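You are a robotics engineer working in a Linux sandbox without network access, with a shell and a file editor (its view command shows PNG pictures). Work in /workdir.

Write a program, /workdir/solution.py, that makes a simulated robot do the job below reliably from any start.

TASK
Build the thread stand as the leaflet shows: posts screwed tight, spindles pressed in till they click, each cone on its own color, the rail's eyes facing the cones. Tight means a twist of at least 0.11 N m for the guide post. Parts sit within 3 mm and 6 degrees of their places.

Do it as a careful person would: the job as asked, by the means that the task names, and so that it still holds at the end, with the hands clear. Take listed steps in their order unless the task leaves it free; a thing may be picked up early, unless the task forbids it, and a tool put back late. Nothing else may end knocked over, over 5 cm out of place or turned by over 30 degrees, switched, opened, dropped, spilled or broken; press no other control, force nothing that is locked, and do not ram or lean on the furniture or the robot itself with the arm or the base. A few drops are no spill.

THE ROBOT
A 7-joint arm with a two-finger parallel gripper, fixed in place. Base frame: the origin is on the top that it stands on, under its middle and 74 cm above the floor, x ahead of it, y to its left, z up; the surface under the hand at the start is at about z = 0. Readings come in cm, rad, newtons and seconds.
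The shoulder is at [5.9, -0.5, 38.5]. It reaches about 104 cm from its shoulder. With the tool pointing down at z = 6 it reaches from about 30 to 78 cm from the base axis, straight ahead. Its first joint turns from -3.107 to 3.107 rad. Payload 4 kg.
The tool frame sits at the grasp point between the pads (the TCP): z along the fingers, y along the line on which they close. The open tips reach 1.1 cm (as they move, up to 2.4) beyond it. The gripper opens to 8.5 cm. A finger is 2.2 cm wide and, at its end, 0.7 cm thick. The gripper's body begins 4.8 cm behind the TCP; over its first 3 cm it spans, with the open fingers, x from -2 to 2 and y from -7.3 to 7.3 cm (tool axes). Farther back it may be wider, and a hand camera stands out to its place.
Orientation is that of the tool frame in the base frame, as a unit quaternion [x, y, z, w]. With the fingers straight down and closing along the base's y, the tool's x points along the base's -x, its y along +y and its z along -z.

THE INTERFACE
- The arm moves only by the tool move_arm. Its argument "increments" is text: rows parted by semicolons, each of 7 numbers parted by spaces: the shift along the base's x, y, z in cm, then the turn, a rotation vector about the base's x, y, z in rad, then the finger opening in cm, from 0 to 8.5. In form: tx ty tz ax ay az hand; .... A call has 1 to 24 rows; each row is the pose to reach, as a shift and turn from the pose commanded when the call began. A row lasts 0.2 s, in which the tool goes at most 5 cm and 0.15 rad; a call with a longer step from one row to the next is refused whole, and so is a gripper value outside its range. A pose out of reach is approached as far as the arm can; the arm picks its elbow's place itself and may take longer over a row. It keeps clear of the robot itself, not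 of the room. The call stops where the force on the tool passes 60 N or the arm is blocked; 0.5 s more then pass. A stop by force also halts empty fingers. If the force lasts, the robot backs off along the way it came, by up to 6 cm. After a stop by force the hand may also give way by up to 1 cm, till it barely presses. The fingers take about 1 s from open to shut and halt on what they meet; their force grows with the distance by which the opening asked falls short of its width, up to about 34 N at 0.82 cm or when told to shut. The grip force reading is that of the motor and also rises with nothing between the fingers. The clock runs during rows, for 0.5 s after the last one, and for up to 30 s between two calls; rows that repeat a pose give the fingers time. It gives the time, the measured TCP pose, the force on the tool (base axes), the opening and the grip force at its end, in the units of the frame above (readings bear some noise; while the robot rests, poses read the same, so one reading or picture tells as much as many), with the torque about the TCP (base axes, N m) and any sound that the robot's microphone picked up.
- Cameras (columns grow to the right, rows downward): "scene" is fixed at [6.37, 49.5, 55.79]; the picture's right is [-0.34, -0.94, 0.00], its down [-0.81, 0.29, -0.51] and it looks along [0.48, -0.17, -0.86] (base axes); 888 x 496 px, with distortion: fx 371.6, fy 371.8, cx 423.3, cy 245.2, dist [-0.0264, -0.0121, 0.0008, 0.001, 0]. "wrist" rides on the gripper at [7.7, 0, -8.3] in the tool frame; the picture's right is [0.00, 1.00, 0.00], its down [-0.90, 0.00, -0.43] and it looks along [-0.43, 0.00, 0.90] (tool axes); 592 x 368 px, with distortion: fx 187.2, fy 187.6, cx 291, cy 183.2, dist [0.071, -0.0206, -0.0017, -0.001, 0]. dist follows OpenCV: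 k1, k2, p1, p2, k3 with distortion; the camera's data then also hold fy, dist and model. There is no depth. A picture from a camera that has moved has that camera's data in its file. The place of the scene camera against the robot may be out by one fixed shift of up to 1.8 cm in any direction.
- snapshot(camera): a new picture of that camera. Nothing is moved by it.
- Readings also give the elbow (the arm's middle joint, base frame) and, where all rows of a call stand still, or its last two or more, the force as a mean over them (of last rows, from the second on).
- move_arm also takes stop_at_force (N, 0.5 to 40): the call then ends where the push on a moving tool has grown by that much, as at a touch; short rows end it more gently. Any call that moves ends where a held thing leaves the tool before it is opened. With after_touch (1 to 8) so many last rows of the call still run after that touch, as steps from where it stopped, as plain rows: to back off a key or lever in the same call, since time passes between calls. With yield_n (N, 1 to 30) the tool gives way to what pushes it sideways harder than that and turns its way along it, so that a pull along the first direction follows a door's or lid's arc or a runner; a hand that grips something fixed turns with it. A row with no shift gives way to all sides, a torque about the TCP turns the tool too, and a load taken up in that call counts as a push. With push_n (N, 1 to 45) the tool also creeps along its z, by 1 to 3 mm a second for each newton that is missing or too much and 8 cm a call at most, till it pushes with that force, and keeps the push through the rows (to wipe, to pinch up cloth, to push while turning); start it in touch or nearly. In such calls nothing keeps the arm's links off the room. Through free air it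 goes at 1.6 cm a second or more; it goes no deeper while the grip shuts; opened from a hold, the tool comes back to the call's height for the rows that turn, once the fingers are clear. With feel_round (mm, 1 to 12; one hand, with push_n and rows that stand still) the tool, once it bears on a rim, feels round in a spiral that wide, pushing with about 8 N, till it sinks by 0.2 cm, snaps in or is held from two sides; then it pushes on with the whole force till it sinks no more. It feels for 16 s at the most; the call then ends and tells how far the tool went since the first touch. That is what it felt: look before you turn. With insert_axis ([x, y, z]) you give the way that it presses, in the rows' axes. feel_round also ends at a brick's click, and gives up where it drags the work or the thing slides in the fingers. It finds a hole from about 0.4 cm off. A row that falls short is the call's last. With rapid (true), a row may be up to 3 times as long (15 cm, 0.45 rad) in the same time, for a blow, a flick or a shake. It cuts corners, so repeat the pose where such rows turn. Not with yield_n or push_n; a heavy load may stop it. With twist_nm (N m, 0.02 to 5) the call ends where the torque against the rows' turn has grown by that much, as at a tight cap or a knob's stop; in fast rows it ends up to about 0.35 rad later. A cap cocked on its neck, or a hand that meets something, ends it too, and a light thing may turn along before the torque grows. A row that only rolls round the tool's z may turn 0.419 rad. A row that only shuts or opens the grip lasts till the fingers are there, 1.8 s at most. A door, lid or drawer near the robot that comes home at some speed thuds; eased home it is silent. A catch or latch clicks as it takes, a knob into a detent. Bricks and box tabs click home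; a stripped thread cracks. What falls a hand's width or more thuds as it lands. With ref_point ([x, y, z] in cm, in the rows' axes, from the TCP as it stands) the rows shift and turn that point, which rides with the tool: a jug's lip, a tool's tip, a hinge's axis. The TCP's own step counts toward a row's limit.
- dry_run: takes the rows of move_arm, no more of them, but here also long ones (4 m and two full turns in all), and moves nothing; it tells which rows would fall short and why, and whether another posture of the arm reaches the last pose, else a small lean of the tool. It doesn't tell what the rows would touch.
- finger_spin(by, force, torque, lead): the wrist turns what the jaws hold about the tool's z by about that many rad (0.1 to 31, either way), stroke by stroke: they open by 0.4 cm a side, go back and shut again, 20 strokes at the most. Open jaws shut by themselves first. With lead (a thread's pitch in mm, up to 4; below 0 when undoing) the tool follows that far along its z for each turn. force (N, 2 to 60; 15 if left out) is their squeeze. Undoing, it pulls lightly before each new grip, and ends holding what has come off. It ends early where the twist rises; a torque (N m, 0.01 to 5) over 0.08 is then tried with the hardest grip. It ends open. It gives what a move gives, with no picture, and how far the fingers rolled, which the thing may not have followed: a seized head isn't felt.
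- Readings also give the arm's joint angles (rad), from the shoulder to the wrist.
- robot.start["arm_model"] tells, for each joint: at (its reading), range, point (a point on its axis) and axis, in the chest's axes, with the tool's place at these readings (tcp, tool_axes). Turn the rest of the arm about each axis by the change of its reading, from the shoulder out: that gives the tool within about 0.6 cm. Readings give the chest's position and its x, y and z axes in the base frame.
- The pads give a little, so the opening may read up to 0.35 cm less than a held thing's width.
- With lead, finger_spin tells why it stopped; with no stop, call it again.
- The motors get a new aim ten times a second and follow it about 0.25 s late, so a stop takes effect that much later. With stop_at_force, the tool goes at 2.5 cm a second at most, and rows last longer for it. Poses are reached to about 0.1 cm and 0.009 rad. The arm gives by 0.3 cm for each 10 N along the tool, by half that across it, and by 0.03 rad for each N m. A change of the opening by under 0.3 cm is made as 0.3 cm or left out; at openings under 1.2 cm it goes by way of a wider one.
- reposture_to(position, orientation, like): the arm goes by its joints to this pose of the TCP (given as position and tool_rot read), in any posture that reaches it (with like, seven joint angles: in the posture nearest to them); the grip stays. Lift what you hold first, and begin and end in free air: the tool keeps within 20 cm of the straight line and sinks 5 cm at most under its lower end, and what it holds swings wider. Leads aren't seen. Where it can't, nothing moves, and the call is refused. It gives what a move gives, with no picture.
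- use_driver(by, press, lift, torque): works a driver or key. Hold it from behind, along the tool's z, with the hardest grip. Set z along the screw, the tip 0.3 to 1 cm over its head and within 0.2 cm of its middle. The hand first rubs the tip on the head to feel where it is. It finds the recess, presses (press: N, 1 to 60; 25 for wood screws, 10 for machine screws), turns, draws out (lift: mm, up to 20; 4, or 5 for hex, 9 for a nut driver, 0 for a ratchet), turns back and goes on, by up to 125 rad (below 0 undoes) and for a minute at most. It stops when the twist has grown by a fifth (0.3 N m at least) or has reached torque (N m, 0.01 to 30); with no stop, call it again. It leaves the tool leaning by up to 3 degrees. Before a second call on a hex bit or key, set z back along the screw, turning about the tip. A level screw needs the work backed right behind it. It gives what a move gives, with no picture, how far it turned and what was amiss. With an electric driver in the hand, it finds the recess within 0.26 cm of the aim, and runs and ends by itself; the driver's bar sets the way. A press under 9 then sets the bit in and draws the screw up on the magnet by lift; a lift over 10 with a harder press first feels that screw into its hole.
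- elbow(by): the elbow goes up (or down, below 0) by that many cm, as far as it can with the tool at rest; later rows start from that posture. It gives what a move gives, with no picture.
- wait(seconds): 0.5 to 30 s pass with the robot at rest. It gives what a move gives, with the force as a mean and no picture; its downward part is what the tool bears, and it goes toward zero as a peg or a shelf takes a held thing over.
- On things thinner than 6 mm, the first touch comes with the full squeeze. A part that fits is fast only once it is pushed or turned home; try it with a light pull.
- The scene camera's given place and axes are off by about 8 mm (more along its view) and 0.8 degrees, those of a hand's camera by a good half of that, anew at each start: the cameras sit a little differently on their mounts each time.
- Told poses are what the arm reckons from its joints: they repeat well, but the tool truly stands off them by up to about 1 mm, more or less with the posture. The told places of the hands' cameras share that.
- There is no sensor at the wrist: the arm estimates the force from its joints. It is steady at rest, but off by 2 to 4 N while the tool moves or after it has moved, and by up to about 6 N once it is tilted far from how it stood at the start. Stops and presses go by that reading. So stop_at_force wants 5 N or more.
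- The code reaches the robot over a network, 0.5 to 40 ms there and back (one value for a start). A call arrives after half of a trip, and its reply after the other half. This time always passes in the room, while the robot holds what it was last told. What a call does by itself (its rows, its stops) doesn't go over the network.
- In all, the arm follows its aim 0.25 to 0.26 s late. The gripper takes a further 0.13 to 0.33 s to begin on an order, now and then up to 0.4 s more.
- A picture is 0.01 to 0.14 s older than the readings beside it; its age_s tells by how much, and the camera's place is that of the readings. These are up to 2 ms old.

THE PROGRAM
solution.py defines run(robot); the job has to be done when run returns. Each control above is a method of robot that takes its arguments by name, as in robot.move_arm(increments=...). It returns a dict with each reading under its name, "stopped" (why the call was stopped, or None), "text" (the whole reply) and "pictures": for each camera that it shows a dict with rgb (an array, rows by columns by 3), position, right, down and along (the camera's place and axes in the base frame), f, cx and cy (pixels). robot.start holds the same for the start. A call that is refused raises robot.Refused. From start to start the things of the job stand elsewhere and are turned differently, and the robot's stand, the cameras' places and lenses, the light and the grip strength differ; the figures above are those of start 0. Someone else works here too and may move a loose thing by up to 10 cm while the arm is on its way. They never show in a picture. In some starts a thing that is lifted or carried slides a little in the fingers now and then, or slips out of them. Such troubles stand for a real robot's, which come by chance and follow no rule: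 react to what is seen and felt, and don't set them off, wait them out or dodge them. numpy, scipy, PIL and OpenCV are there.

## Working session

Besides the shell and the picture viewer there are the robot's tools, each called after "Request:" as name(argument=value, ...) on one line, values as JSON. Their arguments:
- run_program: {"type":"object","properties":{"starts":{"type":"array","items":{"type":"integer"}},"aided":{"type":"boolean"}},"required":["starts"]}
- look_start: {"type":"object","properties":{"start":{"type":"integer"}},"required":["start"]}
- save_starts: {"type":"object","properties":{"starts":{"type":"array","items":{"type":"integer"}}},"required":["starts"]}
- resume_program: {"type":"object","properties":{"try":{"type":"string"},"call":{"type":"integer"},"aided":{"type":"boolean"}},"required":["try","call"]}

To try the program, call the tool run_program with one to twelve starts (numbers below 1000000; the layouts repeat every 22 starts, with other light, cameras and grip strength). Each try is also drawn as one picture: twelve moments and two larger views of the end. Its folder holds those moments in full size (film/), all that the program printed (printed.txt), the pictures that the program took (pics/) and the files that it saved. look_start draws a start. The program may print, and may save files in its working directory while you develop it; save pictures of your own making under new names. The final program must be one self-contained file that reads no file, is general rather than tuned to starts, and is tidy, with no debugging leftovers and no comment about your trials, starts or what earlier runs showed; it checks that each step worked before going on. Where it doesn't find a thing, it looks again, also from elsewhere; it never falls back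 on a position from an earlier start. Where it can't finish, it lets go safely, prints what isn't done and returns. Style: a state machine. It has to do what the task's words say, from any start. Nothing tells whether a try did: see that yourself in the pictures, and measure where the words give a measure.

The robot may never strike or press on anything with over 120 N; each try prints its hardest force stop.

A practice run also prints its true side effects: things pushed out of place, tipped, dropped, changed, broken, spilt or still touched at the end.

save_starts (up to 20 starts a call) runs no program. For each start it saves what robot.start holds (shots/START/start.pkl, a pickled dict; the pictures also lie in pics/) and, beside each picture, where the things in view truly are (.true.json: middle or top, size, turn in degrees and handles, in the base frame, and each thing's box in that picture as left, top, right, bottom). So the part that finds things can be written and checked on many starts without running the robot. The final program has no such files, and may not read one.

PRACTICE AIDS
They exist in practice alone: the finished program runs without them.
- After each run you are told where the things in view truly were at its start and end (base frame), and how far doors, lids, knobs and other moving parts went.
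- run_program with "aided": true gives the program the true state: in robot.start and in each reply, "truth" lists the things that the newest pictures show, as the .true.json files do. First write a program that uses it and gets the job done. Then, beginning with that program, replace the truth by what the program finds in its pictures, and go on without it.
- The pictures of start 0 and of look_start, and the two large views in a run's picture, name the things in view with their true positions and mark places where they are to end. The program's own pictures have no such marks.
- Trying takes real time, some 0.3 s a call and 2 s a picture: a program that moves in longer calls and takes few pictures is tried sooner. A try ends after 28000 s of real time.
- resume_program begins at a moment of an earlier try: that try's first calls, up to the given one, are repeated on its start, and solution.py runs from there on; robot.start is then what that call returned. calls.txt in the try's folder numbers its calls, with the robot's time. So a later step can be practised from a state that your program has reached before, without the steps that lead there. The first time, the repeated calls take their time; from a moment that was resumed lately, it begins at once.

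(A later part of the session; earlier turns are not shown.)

View /workdir/v/a.png

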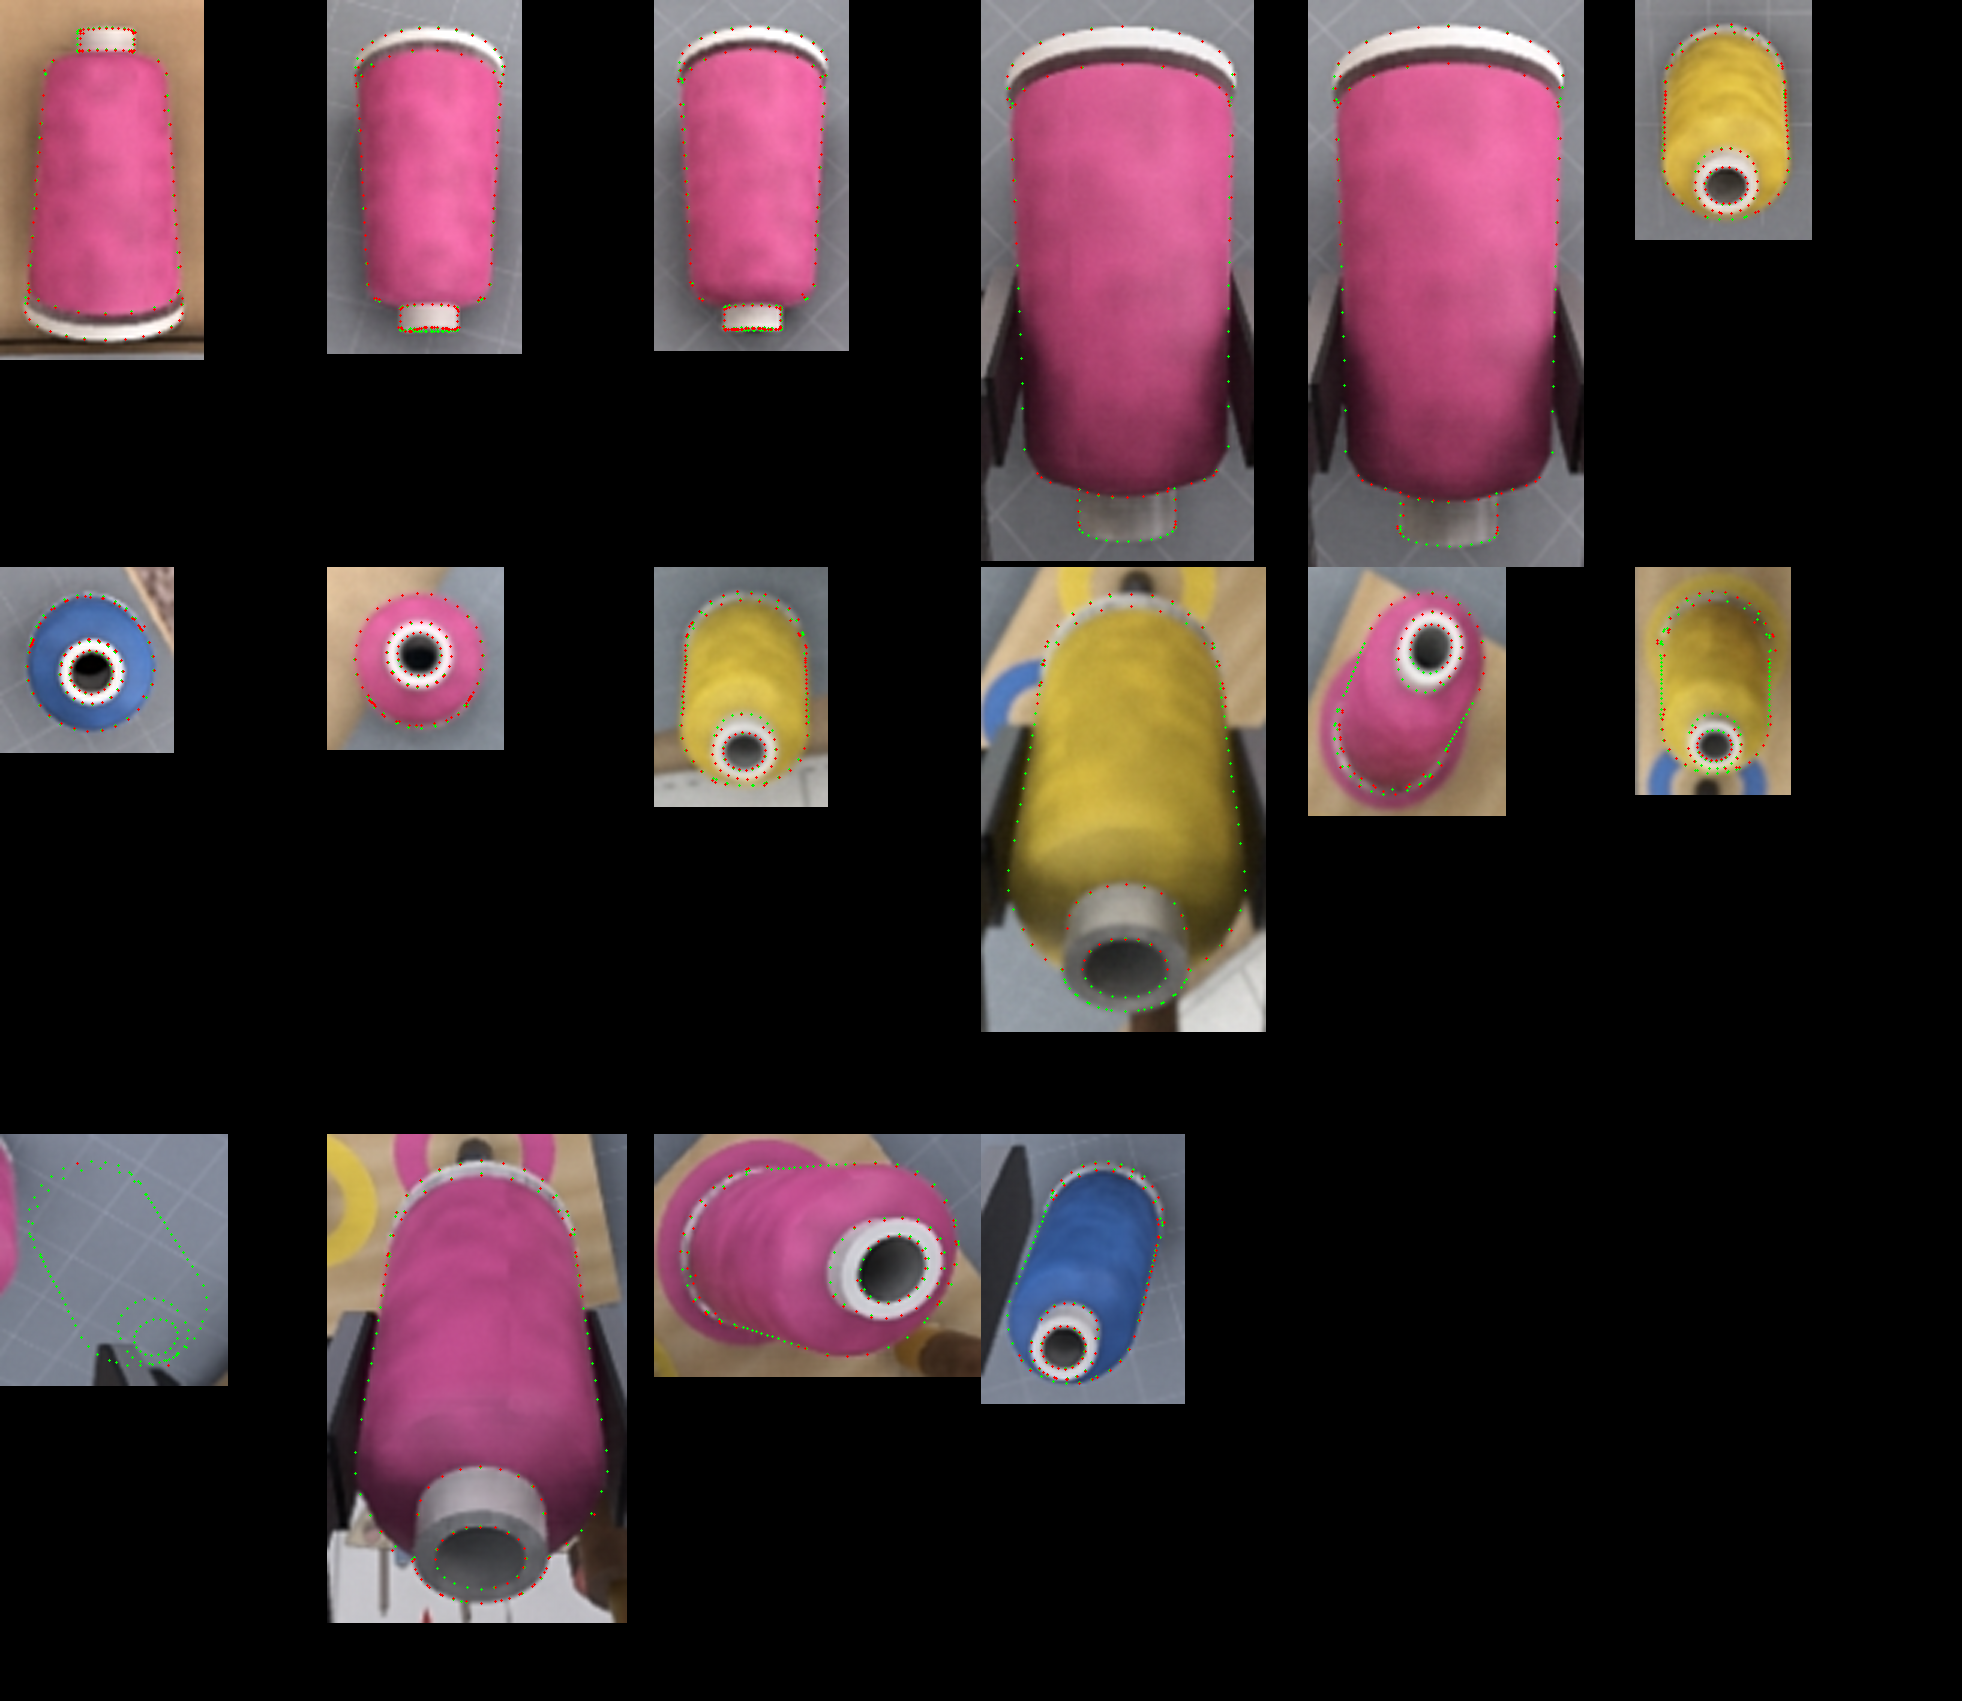

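```bash
cd /workdir; ls; wc -l src/*.py dev/*.py; cat build.sh
```

```text
__pycache__
build.sh
dev
mont.py
pics
runs
shots
show.sh
solution.py
src
start0
up.py
v
   101 src/10_geometry.py
   234 src/20_shapes.py
   302 src/30_vision.py
   246 src/40_scene.py
   221 src/50_arm.py
   213 src/60_plan.py
   418 src/70_job.py
    29 dev/ba0.py
     2 dev/d0.py
    17 dev/g1.py
    92 dev/lib.py
    44 dev/m0.py
    17 dev/mkworld.py
   167 dev/mock.py
    81 dev/patch.py
    15 dev/top.py
    42 dev/x0.py
  2241 total
#!/bin/bash
cd /workdir; cat src/*.py > solution.py
if [ "$1" != final ]; then cat dev/patch.py >> solution.py; fi
python3 -m py_compile solution.py && wc -l solution.py
```

```bash
cd /workdir; for f in $(ls src/*.py | head -4); do echo "#### $f"; cat $f; done
```

```text
#### src/10_geometry.py
"""Builds the thread stand: posts, spindles, cones, pincushion, rail.

Lengths are in cm, angles in rad, forces in N, all in the robot's base frame.
"""
import re

import cv2
import numpy as np
from scipy.ndimage import gaussian_filter1d, minimum_filter1d
from scipy.optimize import least_squares
from scipy.spatial.transform import Rotation

# ---------------------------------------------------------------- geometry

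UP = np.array([0.0, 0.0, 1.0])
DEG = np.pi / 180


def unit(v):
    return v / (np.linalg.norm(v, axis=-1, keepdims=True) + 1e-12)


def wrap(angle):
    return (angle + np.pi) % (2 * np.pi) - np.pi


def rot(vector):
    return cv2.Rodrigues(np.asarray(vector, float))[0]


def rotvec(matrix):
    return Rotation.from_matrix(matrix).as_rotvec()


def heading(angle):
    return np.array([np.cos(angle), np.sin(angle), 0.0])


def bearing(vector):
    return np.arctan2(vector[1], vector[0])


def angle_between(a, b):
    return np.arccos(np.clip(unit(a) @ unit(b), -1, 1))


def swing(a, b):
    """The shortest rotation that takes direction a to direction b."""
    return rot(unit(np.cross(a, b) + [1e-9, 0, 0]) * angle_between(a, b))


def at_height(point, z):
    return np.array([point[0], point[1], z])


def circle(x, y, z, radius, count):
    """Points on a level circle, and its tangents there."""
    t = np.linspace(0, 2 * np.pi, count, endpoint=False)
    return (np.c_[x + radius * np.cos(t), y + radius * np.sin(t), z + 0 * t],
            np.c_[-np.sin(t), np.cos(t), 0 * t])


def grid(*axes):
    return np.stack(np.meshgrid(*axes, indexing="ij"), -1).reshape(-1, len(axes))


class Pose:
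    def __init__(self, p, R=np.eye(3)):
        self.p, self.R = np.array(p, float), np.array(R, float)

    def __call__(self, points):
        return np.asarray(points, float) @ self.R.T + self.p

    def __matmul__(self, other):
        return Pose(self(other.p), self.R @ other.R)

    def local(self, points):
        return (np.asarray(points, float) - self.p) @ self.R

    def inverse(self):
        return Pose(-self.p @ self.R, self.R.T)

    def shifted(self, shift):
        return Pose(self.p + shift, self.R)

    def nudged(self, step):
        """Shifted by step[:3] and turned by step[3:], both in its own axes."""
        return Pose(self(step[:3]), self.R @ rot(step[3:6]))

    @property
    def axis(self):
        return self.R[:, 2]

    @property
    def yaw(self):
        return bearing(self.R[:, 0])


def level(point, yaw=0.0):
    return Pose(point, rot(yaw * UP))

#### src/20_shapes.py

# ---------------------------------------------------------------- the things

MAT_TOP, HOLDER_TOP, BASE_TOP = 1.3, 2.7, 3.9
MAT_HALF = np.array([44.0, 19.0])  # its y points to the robot's side
LEAFLET_TOP, LEAFLET_LEAN = 27.0, 66 * DEG
# The base's frame: origin in the yellow ring, x toward the brass ring, y toward the studs.
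BOARD_MIDDLE, BOARD_HALF = np.array([3.3, 2.5]), np.array([16.5, 6.5])
RINGS = {"pink": (-8.21, 0.0), "yellow": (0.0, 0.0), "blue": (8.21, 0.0)}
RING_RADII = (2.1, 3.5)
STUDS = ((-10.21, 7.02), (10.21, 7.02))
STUD_HEIGHT, THREAD = 1.2, 0.4  # the thread takes a post down the last of the way
BRASS_RING, BRASS_RADIUS, BRASS_HEIGHT = (16.15, 0.5), 2.75, 0.8


class Block:
    """A convex solid, given by its faces' normals and offsets in a frame."""

    def __init__(self, pose, normals, offsets):
        self.pose, self.normals, self.offsets = pose, np.array(normals, float), np.array(offsets, float)

    @classmethod
    def between(cls, pose, low, high):
        return cls(pose, np.vstack([np.eye(3), -np.eye(3)]), np.r_[high, -np.array(low)])

    def distance(self, points):
        return (self.pose.local(points) @ self.normals.T - self.offsets).max(-1)


class Bank:
    """Everything beyond the clear table on the robot's side of the mat: it rises as the leaflet leans."""

    def __init__(self, mat, stations, clear):
        self.mat, self.stations, self.clear = mat, stations, clear

    def distance(self, points):
        q = self.mat.local(points)
        front = MAT_HALF[1] + np.interp(q[..., 0], self.stations, self.clear)
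        return np.maximum((front - q[..., 1]) * np.sin(LEAFLET_LEAN) + points[..., 2] * np.cos(LEAFLET_LEAN),
                          points[..., 2] - LEAFLET_TOP)


class Lathe:
    """A round part along its z.

    The profile lists (height, radius, material above); body is the span of heights in the part's own colours;
    marks are circles that show on it: (height, radius, way out as radial and axial, material within).
    """

    def __init__(self, profile, body, marks=()):
        self.h, self.r = np.array([row[:2] for row in profile], float).T
        self.h += 1e-4 * np.arange(len(profile))
        self.materials = [row[2] for row in profile]
        self.length = self.h[-1]
        self.body, self.marks = body, marks
        self.colours = sorted(set(self.materials) - {"any"})
        h, r, rows = np.r_[0, self.h, self.length], np.r_[0, self.r, 0], []
        for i, material in enumerate([self.materials[0], *self.materials]):
            rise, flare = h[i + 1] - h[i], r[i + 1] - r[i]
            width = np.hypot(rise, flare)
            turns = np.array([-50, 0, 50] if rise > 2 * abs(flare) else [-135, -45, 45, 135]) * DEG
            steps = min(int(np.ceil(width / 0.9)), 10)
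            for t, turn in grid((np.arange(steps) + 0.5) / steps, turns):
                radius = r[i] + t * flare
                rows.append(((h[i] + t * rise, radius, turn, rise / width, -flare / width,
                              radius * width / steps * (turns[1] - turns[0])), material))
        self.patches, self.patch_materials = map(np.array, zip(*rows))

    def radius(self, h):
        return np.interp(h, self.h, self.r)

    def distance(self, points):
        rho, h = np.hypot(points[..., 0], points[..., 1])[..., None], points[..., 2:]
        nearest = np.clip(h, self.h[:-1], self.h[1:])
        return np.hypot(np.maximum(rho - self.radius(nearest), 0), h - nearest).min(-1)

    def pieces(self):
        """Point sets whose hulls make up the part."""
        rims = [circle(0, 0, h, r, 14)[0] for h, r in zip(self.h, self.r)]
        return [np.vstack(pair) for pair in zip(rims, rims[1:])]

    def balls(self):
        """Rows of x, y, z, radius that fill the part."""
        if self.r.max() < 1:
            h = np.linspace(self.r[0], self.length - self.r[-1], 12)
            return np.c_[0 * h, 0 * h, h, self.radius(h)]
        rims = [circle(0, 0, h, self.radius(h) - 0.5, 10)[0] for h in np.linspace(0.5, self.length - 0.6, 4)]
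        return np.c_[np.vstack(rims), np.full(40, 0.5)]

    def hides(self, points, directions):
        steps = np.geomspace(0.12, self.length, 22)[:, None, None]
        q = points + steps * directions
        within = (q[..., 2] > 0) & (q[..., 2] < self.length)
        return (within & (np.hypot(q[..., 0], q[..., 1]) < self.radius(q[..., 2]) - 0.015)).any(0)

    def edges(self, eye):
        """Edge points seen from the eye: (points, tangents, ways out, material within)."""
        rows = []
        rho, phi = np.hypot(*eye[:2]), bearing(eye)
        for i, material in enumerate(self.materials[:-1]):
            rise, flare = self.h[i + 1] - self.h[i], self.r[i + 1] - self.r[i]
            cosine = (self.r[i] + flare / rise * (eye[2] - self.h[i])) / (rho + 1e-9)
            if rise > 0.5 and abs(cosine) < 1:
                for side in (-1, 1):
                    out = heading(phi + side * np.arccos(cosine))
                    for t in np.linspace(0.1, 0.9, int(3 + 1.5 * rise)):
                        rows.append((out * (self.r[i] + t * flare) + UP * (self.h[i] + t * rise),
                                     out * flare + UP * rise, out, material))
        for i, (h, r) in enumerate(zip(self.h, self.r)):
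            lean = UP * np.sign(h - self.length / 2) * 0.7
            material = self.materials[min(i, len(self.h) - 2)]
            rows += [(p, t, np.cross(t, UP) + lean, material) for p, t in zip(*circle(0, 0, h, r, 28))]
        outline = len(rows)
        for h, r, radial, axial, material in self.marks:
            rows += [(p, t, radial * np.cross(t, UP) + axial * UP, material) for p, t in zip(*circle(0, 0, h, r, 20))
                     if (h, material) != (self.h[-1].round(1), "vivid") or (eye - p) @ np.cross(t, UP) < 1]
        points, tangents, outs, materials = map(np.array, zip(*rows))
        to_eye = unit(eye - points)
        keep = ~self.hides(points, to_eye)
        keep[:outline] &= ~self.hides(points, -to_eye)[:outline]
        return points[keep], tangents[keep], outs[keep], materials[keep]


class Bar(Lathe):
    """The rail: z along it, x toward its eyes, y along its two holes. Its colour is judged on the rod within it."""

    half, holes, eyes = np.array([1.2, 0.65]), (1.4, 21.8), (3.39, 11.6, 19.81)

    def __init__(self):
        super().__init__([(0, 0.6, "teal"), (23.2, 0.6, "teal")], body=(0, 23.2))
        self.block = Block.between(Pose([0, 0, 0]), [*-self.half, 0], [*self.half, self.length])
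        self.hole_centres = np.outer(self.holes, UP)

    def radius(self, h):
        return np.full_like(h, self.half[0], float)

    def distance(self, points):
        eyes = [np.linalg.norm(points - [2.3, 0, h], axis=-1) - 1.0 for h in self.eyes]
        return np.min([self.block.distance(points), *eyes], 0)

    def pieces(self):
        return [grid(self.half[0] * np.array([-1, 1]), self.half[1] * np.array([-1, 1]), [h, h + self.length / 4])
                for h in np.arange(4) * self.length / 4]

    def balls(self):
        centres = np.vstack([grid([-0.55, 0.55], [0], np.linspace(0.65, self.length - 0.65, 16)),
                             grid([2.5], [0], self.eyes)])
        return np.c_[centres, np.full(len(centres), 0.65)]

    def edges(self, eye):
        axes, half = np.eye(3), np.r_[self.half, self.length / 2]
        middle, rows = UP * half[2], []
        for a, b, along in ((0, 1, 2), (0, 2, 1), (1, 2, 0)):
            for sa, sb in grid([-1, 1], [-1, 1]):
                corner = middle + sa * half[a] * axes[a] + sb * half[b] * axes[b]
                if (sa * (eye - corner)[a] > 0) != (sb * (eye - corner)[b] > 0):
                    rows += [(corner + t * half[along] * axes[along], axes[along], sa * axes[a] + sb * axes[b], "teal")
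                             for t in np.linspace(-0.85, 0.85, 30 if along == 2 else 6)]
        face = np.sign(eye[1]) * half[1]
        for h in self.holes:
            for p, t in zip(*circle(0, 0, 0, 0.45, 12)):
                rows.append(([p[0], face, h + p[1]], [t[0], 0, t[1]], [-p[0], 0, -p[1]], "any"))
        for h, radius in grid(self.eyes, [0.48, 0.72]):
            if np.linalg.norm(eye - [2.6, 0, h]) < 16:
                for p, t in zip(*circle(0, 0, 0, radius, 14)):
                    out = np.sign(radius - 0.6) * np.array([p[0], 0, p[1]])
                    rows.append(([2.6 + p[0], 0, h + p[1]], [t[0], 0, t[1]], out, "warm"))
        return tuple(map(np.array, zip(*rows)))


class Board:
    """The base's markings, as edges to measure it by."""

    def edges(self, eye):
        rows = []
        for colour, (x, y) in RINGS.items():
            for radius, side in zip(RING_RADII, (-1, 1)):
                rows += [(p, t, side * np.cross(t, UP), colour) for p, t in zip(*circle(x, y, 0, radius, 36))]
        for a in (0, 1):
            for side in (-1, 1):
                out, along = side * np.eye(3)[a], np.eye(3)[1 - a]
                edge = np.r_[BOARD_MIDDLE, 0] + out * BOARD_HALF[a]
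                if (eye - edge) @ out < -0.5:
                    rows += [(edge + t * BOARD_HALF[1 - a] * along, along, out, "wood")
                             for t in np.linspace(-0.9, 0.9, int(2 * BOARD_HALF[1 - a]))]
        return tuple(map(np.array, zip(*rows)))


def cone_shape(colour):
    return Lathe([(0, 2.64, "any"), (0.2, 2.64, "any"), (0.2, 2.58, colour), (8.0, 2.04, colour), (8.4, 1.4, colour),
                  (8.4, 1.0, "any"), (9.4, 1.0, "any")], body=(0.2, 8.0),
                 marks=[(9.4, 0.68, -1, 0, "light"), (9.4, 1.0, -1, 0, "vivid"), (8.42, 1.0, -1, 1, "vivid"),
                        (0, 1.05, -1, 0, "light"), (0.3, 2.58, 0.3, -1, "vivid")])


POST = Lathe([(0, 0.9, "any"), (1.6, 0.9, "brown"), (14.5, 0.9, "brown"), (14.5, 0.4, "any"), (15.85, 0.4, "any"),
              (16, 0.25, "any")], body=(1.6, 14.5), marks=[(1.6, 0.9, 0.3, -1, "brown")])
SPINDLE = Lathe([(0, 0.28, "black"), (0.15, 0.4, "black"), (1.3, 0.4, "black"), (1.3, 0.8, "black"),
                 (3.2, 0.8, "black"), (3.4, 0.5, "black"), (8.05, 0.5, "black"), (8.3, 0.3, "black")], body=(0, 8.3))
CUSHION = Lathe([(0, 2.19, "brown"), (2.0, 2.19, "red"), (3.0, 2.05, "red"), (3.7, 1.4, "red"), (4.1, 0.3, "red")],
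                body=(0, 3.2))
RAIL, BOARD = Bar(), Board()


def fingertip(opening):
    """How far the fingertips reach beyond the TCP."""
    return 2.4 - 0.093 * max(opening / 2 - 0.5, 0) ** 2


def hand_pieces(opening):
    """Point sets, in the tool's frame, whose hulls cover the hand in the wrist camera's picture."""
    y, z = opening / 2, fingertip(opening)
    pieces = [grid([-2, 2.1], [-2, 2], [-7, -4.9])]
    for side in ([1, 1, 1], [1, -1, 1]):
        pad = grid([-1.1, 1.1], [y, y + 0.75], [z - 3.8, z])
        back = np.vstack([grid([-0.8, 0.8], [y + 0.7], [z - 0.5]), grid([-0.8, 0.8], [y + 0.5, y + 1.5], [z - 3.8])])
        joint = np.vstack([grid([-2, 2], [y, y + 1.3], [z - 3.9]), grid([-2, 2], [y - 0.2, y + 3.2], [z - 5.2])])
        pieces += [side * pad, side * back, side * np.vstack([joint, grid([-2, 2], [1.0, 6.5], [-8.0])])]
    return pieces


def hand_balls(opening):
    """Rows of x, y, z, radius that fill the hand and the wrist, in the tool's frame."""
    y, z = opening / 2, fingertip(opening)
    half = [(x, y + 0.38, z - back, 0.42) for x in (-0.7, 0, 0.7) for back in (0.4, 1.2, 2.2)]
    half += [(x, y + 0.8, z - 3.2, 0.8) for x in (-0.5, 0.5)]
    half += [(x, y + out, z - 5.0, 1.1) for x in (-1, 1) for out in (0.8, 2.2)]
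    half += [(x, (y + 2.2 + 5.6) / 2 + 0.3, (z - 5.0 - 7.5) / 2, 1.3) for x in (-0.8, 0.8)]
    half += [(x, 5.4 + 0.15 * y, -7.8, 1.4) for x in (-0.7, 0.7)]
    body = [(0, 0, -10.5, 4.3), (0, 0, -14, 4.5), (0, 0, -18, 5), (0, 0, -22, 5), (0, 0, -26.5, 5.2), (0, 0, -31, 6),
            (5, 0, -10.5, 2.3), (8.2, -1.2, -9.8, 2.1), (8.2, 1.2, -9.8, 2.1),
            (5.5, -2.5, -18, 3), (5.5, 2.5, -18, 3)]
    return np.vstack([half, np.array(half) * [1, -1, 1, 1], body])

#### src/30_vision.py

# ---------------------------------------------------------------- pictures

# Mean and spread of log(red/green), log(blue/green) and log(brightness), all relative to the mat.
MATERIALS = {
    "mat": ((0.0, 0.0, -0.03), (0.055, 0.065, 0.24)),
    "wood": ((0.16, -0.28, 0.15), (0.08, 0.09, 0.24)),
    "carpet": ((0.14, -0.10, 0.0), (0.05, 0.06, 0.25)),
    "white": ((0.04, -0.11, 0.42), (0.06, 0.07, 0.16)),
< truncated lines 348-627 >
...e.nudged(np.r_[y[6:9] * spreads[6:9], 0, 0, y[9] * spreads[9]])

    for reach in (12, 8, 5, 3, 2, 2):
        found = [view.find_edges(BOARD, base_at(x), view.hand, reach) for view in views]

        def misses(y):
            return np.concatenate([((view.project(base_at(y)(points), view.told.nudged(y[:6] * spreads[:6]))[0] - pixels)
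                                    * normals).sum(-1) for view, (points, pixels, normals, _) in zip(views, found)] + [0.3 * y])

        x = least_squares(misses, x, loss="cauchy", f_scale=0.2 * reach, max_nfev=12).x
        for view in views:
            view.remount(x[:6] * spreads[:6])
    return x[:6] * spreads[:6], base_at(x), np.median(np.abs(misses(x)))

#### src/40_scene.py

# ---------------------------------------------------------------- what is known of the table

FOUND = 0.42  # the least figure of measure() at which a part counts as seen
UNKNOWN_TOP = 21.0  # until the table is surveyed, the hand stays over this height


class Part:
    def __init__(self, name, shape):
        self.name, self.shape = name, shape
        self.pose = None  # None while its place is unknown
        self.home = False  # whether it was felt or heard to go all the way into its seat
        self.done = False  # and then seen to stay there

    def distance(self, points):
        return self.shape.distance(self.pose.local(points))

    @property
    def middle(self):
        return self.pose(UP * self.shape.length / 2)

    @property
    def upright(self):
        return self.pose.axis[2] > np.cos(12 * DEG)


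def along(origin, axis):
    """A pose with this z axis whose x is level."""
    x = unit(np.cross(UP, axis)) if abs(axis[2]) < 0.999 else unit(np.cross([0, 1, 0], axis))
    return Pose(origin, np.column_stack([x, np.cross(axis, x), axis]))


class Scene:
    def __init__(self):
        self.mount = np.zeros(6)
        self.mat_colour = None
        self.base = self.mat = self.bank = None
        self.holders, self.surveyed = [], False
        self.posts = [Part("guide post", POST) for _ in STUDS]
        self.spindles = [Part("spindle", SPINDLE) for _ in RINGS]
        self.cones = {colour: Part(colour + " cone", cone_shape(colour)) for colour in RINGS}
        self.cushion, self.rail = Part("pincushion", CUSHION), Part("rail", RAIL)
        self.parts = [*self.cones.values(), self.rail, *self.posts, *self.spindles, self.cushion]

    def others(self, *but):
        return [part for part in self.parts if part.pose and part not in but]

    def board(self):
        return Block.between(self.base, [*(BOARD_MIDDLE - BOARD_HALF), -BASE_TOP], [*(BOARD_MIDDLE + BOARD_HALF), 0])

    def slabs(self):
        """The flat things that parts may rest on, with the heights of their tops."""
        mat = Block.between(self.mat, [*-MAT_HALF, -5], [*MAT_HALF, 0])
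        return [(mat, MAT_TOP), *((holder, HOLDER_TOP) for holder in self.holders), (self.board(), BASE_TOP)]

    def ground(self, points):
        """The height of what lies under points."""
        low = np.asarray(points) * [1, 1, 0] + 0.5 * UP
        return np.max([np.where(slab.distance(low) < 0, top, 0.0) for slab, top in self.slabs()], 0)

    def clearance(self, points, radii, but=(), floors=1.0):
        """The least gap between balls and all that is known; gaps to the flat things count floors times."""
        if not self.surveyed:
            return (points[..., 2] - radii - UNKNOWN_TOP).min(-1)
        flat = [Block(Pose([0, 0, 0]), [UP], [0]), *(slab for slab, _ in self.slabs()),
                Block.between(self.base, [*np.subtract(BRASS_RING, 2.4), -1], [*np.add(BRASS_RING, 2.4), BRASS_HEIGHT]),
                *(Block.between(self.base, [x - 0.3, y - 0.3, -1], [x + 0.3, y + 0.3, STUD_HEIGHT]) for x, y in STUDS)]
        gaps = [(solid.distance(points) - radii).min(-1) * floors for solid in flat]
        gaps += [(solid.distance(points) - radii).min(-1) for solid in [self.bank, *self.others(*but)]]
        return np.min(gaps, 0)

    def learn_colour(self, views):
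        """Takes the mat's colour from just round the base."""
        rim = self.base(grid(np.arange(-14, 21), [-7, -6, 11, 12], [MAT_TOP - BASE_TOP]))
        seen = [view.sample(view.colour, rim) for view in views]
        self.mat_colour = np.median(np.vstack([values[ok] for values, ok in seen]), 0)

    def classify(self, view):
        """Sorts a picture's pixels by material, allowing for its exposure."""
        frame, half = (self.mat, MAT_HALF) if self.mat else (self.base.shifted((MAT_TOP - BASE_TOP) * UP), [30, 16])
        values, ok = view.sample(view.colour, frame(grid(np.arange(-half[0], half[0]), np.arange(-half[1], half[1]), [0])))
        ok &= (np.abs(values - self.mat_colour) < [0.08, 0.08, 0.6]).all(-1)
        view.classify([*self.mat_colour[:2], np.median(values[ok, 2]) if ok.sum() > 40 else self.mat_colour[2]])

    def covers(self, part, views, others=None):
        """For each view, where other things hide a part, and where the ring of its colour camouflages it."""
        patches = []
        for colour in set(part.shape.colours) & set(RINGS):
            inner, outer = (self.base(circle(*RINGS[colour], 0, radius, 20)[0]) for radius in RING_RADII)
            patches = np.stack([inner, outer, np.roll(inner, 1, 0), np.roll(outer, 1, 0)], 1)
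        return [view.cover(self.others(part) if others is None else others, patches) for view in views]

    def add_holder(self, parts):
        """A holder lies under parts that stand in a row."""
        feet = np.array([part.pose.p for part in parts if part.pose and part.upright and part.pose.p[2] < 2])
        if len(feet) > 1:
            first, last = max(((a, b) for a in feet for b in feet), key=lambda ab: np.linalg.norm(ab[0] - ab[1]))
            self.holders.append(Block.between(level(at_height(first, 0), bearing(last - first)),
                                              [-2.2, -1.9, 0], [np.linalg.norm(last - first) + 2.2, 1.9, HOLDER_TOP]))

    def sunk_to(self, pose):
        """The height under which a part at this pose is out of sight."""
        return self.ground(pose.p) + 0.05 if pose.axis[2] > 0.9 else -np.inf

    def lying(self, shape, centres, ways):
        """Origins and axes of a part that lies over these points, headed these ways."""
        radii = [RAIL.half[1]] * 2 if shape is RAIL else {SPINDLE: (0.8, 0.55), CUSHION: (2.19, 2.19)}.get(
            shape, shape.radius(np.array([0.25, 0.75]) * shape.length))
        low, high = (centres * [1, 1, 0] + k * shape.length * ways for k in (-0.25, 0.25))
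        low, high = (p + (self.ground(p) + r)[:, None] * UP for p, r in zip((low, high), radii))
        return (low + high) / 2 - shape.length / 2 * unit(high - low), unit(high - low)

    def resting_poses(self, shape, centres, lying):
        """Origins and axes of a part that stands or lies with its middle over these points."""
        if not lying:
            return centres + self.ground(centres)[:, None] * UP, np.tile(UP, (len(centres), 1))
        ways = np.array([heading(a) for a in np.arange(0, 360, 7.5 if shape.length > 10 else 15) * DEG])
        return self.lying(shape, np.repeat(centres, len(ways), 0), np.tile(ways, (len(centres), 1)))

    def search(self, part, views, near=None, radius=np.inf):
        """Looks for a part anywhere on the table, or near a point; sets its pose and tells whether it is found."""
        shape, part.pose = part.shape, None
        covers = self.covers(part, views)
        cells = self.mat(grid(np.arange(-60, 60, 0.5), np.arange(-21, 32, 0.5), [0])) * [1, 1, 0]
        if near is not None:
            cells = cells[np.linalg.norm((cells - near)[:, :2], axis=-1) < radius]
        cells = cells[self.bank.distance(cells + 2 * UP) > -2]
        shares, guesses = [view.share(shape.colours) for view in views], []
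        for lying in ([True] if shape is RAIL else [False, True]):
            rise = shape.radius(np.array(shape.length / 2)) if lying else shape.length / 2
            middles = cells + (self.ground(cells) + rise)[:, None] * UP
            seen = [view.sample(share, middles, cover) for view, share, cover in zip(views, shares, covers)]
            votes = sum(values * ok for values, ok in seen) / (sum(ok for _, ok in seen) + 0.3)
            centres = cells[np.argsort(-votes)[:min((votes > 0.3).sum(), 400 if lying else 3000)]]
            if len(centres):
                origins, axes = self.resting_poses(shape, centres, lying)
                alike, sight = likeness(shape, origins, axes, views, covers)
                alike, middles = alike * (sight > 0.4), origins + axes * shape.length / 2
                for _ in range(4):
                    i = np.argmax(alike)
                    guesses.append((alike[i], along(origins[i], axes[i])))
                    alike[(np.linalg.norm(middles - middles[i], axis=-1) < 3) & (axes @ axes[i] > 0.5)] = -1
        results = []
        for _, part.pose in [guess for guess in guesses if guess[0] > max(g[0] for g in guesses) - 0.25]:
            results.append((self.measure(part, views, rough=True), part.pose))
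        quality, part.pose = max(results, key=lambda result: result[0], default=(0, None))
        if quality < FOUND:
            part.pose = None
        return part.pose is not None

    def at_rest(self, part, pose):
        """The pose of plain rest that a pose is close to, or None."""
        shape, ground = part.shape, float(self.ground(pose.p))
        if pose.axis[2] > np.cos(7 * DEG):
            sunk = {(POST, HOLDER_TOP): 1.4, (POST, BASE_TOP): 0 if part.home else -THREAD,
                    (SPINDLE, HOLDER_TOP): 1.3, (SPINDLE, BASE_TOP): 1.25}.get((shape, ground), 0)
            rest = Pose(at_height(pose(UP * shape.length / 2), ground - sunk))
            return rest if abs(rest.p[2] - pose.p[2]) < (1.2 if shape is POST else 0.8) else None
        origin, axis = self.lying(shape, pose(UP * shape.length / 2)[None], unit(pose.axis * [1, 1, 0])[None])
        rest = Pose(origin[0], swing(pose.axis, axis[0]) @ pose.R)
        return rest if angle_between(rest.axis, pose.axis) < 6 * DEG and abs(rest.p[2] - pose.p[2]) < 0.7 else None

    def measure(self, part, views, rough=False):
        """Refines a part's pose, and gives a figure from 0 to 1 for how well the pictures bear it out."""
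        shape, upright, results = part.shape, part.upright, []
        covers, floor = self.covers(part, views), self.sunk_to(part.pose)

        def freedom(shift, height, lean, turn):
            frame = level(pose(UP * shape.length / 2), bearing(pose.axis))
            return Freedom(frame, [shift, shift, height, lean, lean, 0 if upright else turn])

        for askew in ((0, 1) if rough else (0,)):
            pose = part.pose
            if rough:
                pose = improve_likeness(shape, pose, freedom(0.8, 0.6 * askew, 0.07 * askew, 0.15), views, covers, floor)
                pose = fit_edges(shape, pose, freedom(0.5, 0.5 * askew, 0.05 * askew, 0.1), views, covers, (9, 6, 4), floor)[0]
            rest = self.at_rest(part, pose)
            pose, lean = rest or pose, 0.03 if rest is None else 0.01 if shape in (POST, SPINDLE) or not upright else 0.002
            pose, met = fit_edges(shape, pose, freedom(0.5, 0.05 if rest else 0.3, lean, 0.08), views, covers, floor=floor)
            alike, sight = likeness(shape, pose.p[None], pose.axis[None], views, covers, floor)
            quality = (2 * alike[0] + met) / 3 * min(sight[0] / 0.3, 1) if alike[0] > 0.2 else 0.0
            results.append((quality - 0.05 * (rest is None), pose))
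        quality, pose = max(results, key=lambda result: result[0])
        part.pose = self.find_eyes(pose, views) if shape is RAIL and rough else pose
        return quality

    def measure_held(self, part, tool, view):
        """Refines the pose of a part in the fingers, where it can only have slid or swung along the pads."""
        shape, covers, floor, results = part.shape, self.covers(part, [view], []), self.sunk_to(part.pose), []
        for far in (False, True):
            pose = part.pose
            if far:
                wide = Freedom(tool, [0.8, 0.02, 1.0, 0, 0.15, 0])
                pose = improve_likeness(shape, pose, wide, [view], covers, floor)
                pose = fit_edges(shape, pose, wide, [view], covers, (9, 6), floor)[0]
            narrow = Freedom(tool, [0.15, 0.04, 0.25, 0.004, 0.03, 0.004])
            pose, met = fit_edges(shape, pose, narrow, [view], covers, floor=floor)
            alike = likeness(shape, pose.p[None], pose.axis[None], [view], covers, floor)[0][0]
            results.append(((alike + met) / 2 - 0.04 * far, pose))
        quality, part.pose = max(results, key=lambda result: result[0])
        return quality

    def is_missing(self, part, view):
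        """Whether a picture has a good sight of a part's place and does not show it there."""
        alike, sight = likeness(part.shape, part.pose.p[None], part.pose.axis[None], [view],
                                self.covers(part, [view]), self.sunk_to(part.pose))
        return sight[0] > 0.5 and alike[0] < 0.12 and np.linalg.norm(part.middle - view.pose.p) < 50

    def move_base(self, pose):
        for part in self.others():
            if part.done:
                part.pose = pose @ self.base.inverse() @ part.pose
        self.base = pose

    def track_base(self, views):
        """Measures the base anew, and shifts what is fixed on it; tells whether it is seen."""
        known = self.base
        for moved in (False, True):
            if moved:
                guess = search_base(views, known.p, 16)[0]
                self.move_base(Pose(at_height(guess.p, known.p[2]), guess.R))
            covers = [view.cover(self.others()) for view in views]
            if sum(view.find_edges(BOARD, self.base, cover, 2)[3] for view, cover in zip(views, covers)) < 50:
                break
            base, met = fit_edges(BOARD, self.base, Freedom(self.base, [0.5, 0.5, 0, 0, 0, 0.03]), views, covers,
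                                  (12, 8, 5, 3, 2) if moved else (5, 3, 2))
            if met > 0.55:
                self.move_base(base)
                return True
        self.move_base(known)
        return False

    @staticmethod
    def find_eyes(pose, views):
        """The rail's pose with its x on the side where the brass eyes are."""
        def brassiness(trial):
            wire = np.vstack([circle(2.6, h, 0, 0.6, 12)[0] for h in RAIL.eyes])[:, [0, 2, 1]]
            beside = wire + 4.1 * UP * np.where(wire[:, 2:] < RAIL.length / 2, 1, -1)
            total = 0.0
            for view in views:
                warm = cv2.blur(view.colour[..., 0] - view.colour[..., 1], (3, 3))
                (on, ok), (off, ok_too) = (view.sample(warm, trial(points)) for points in (wire, beside))
                total += ((on - off) * ok * ok_too).sum()
            return total
        return max((pose, pose @ level([0, 0, 0], np.pi)), key=brassiness)
```

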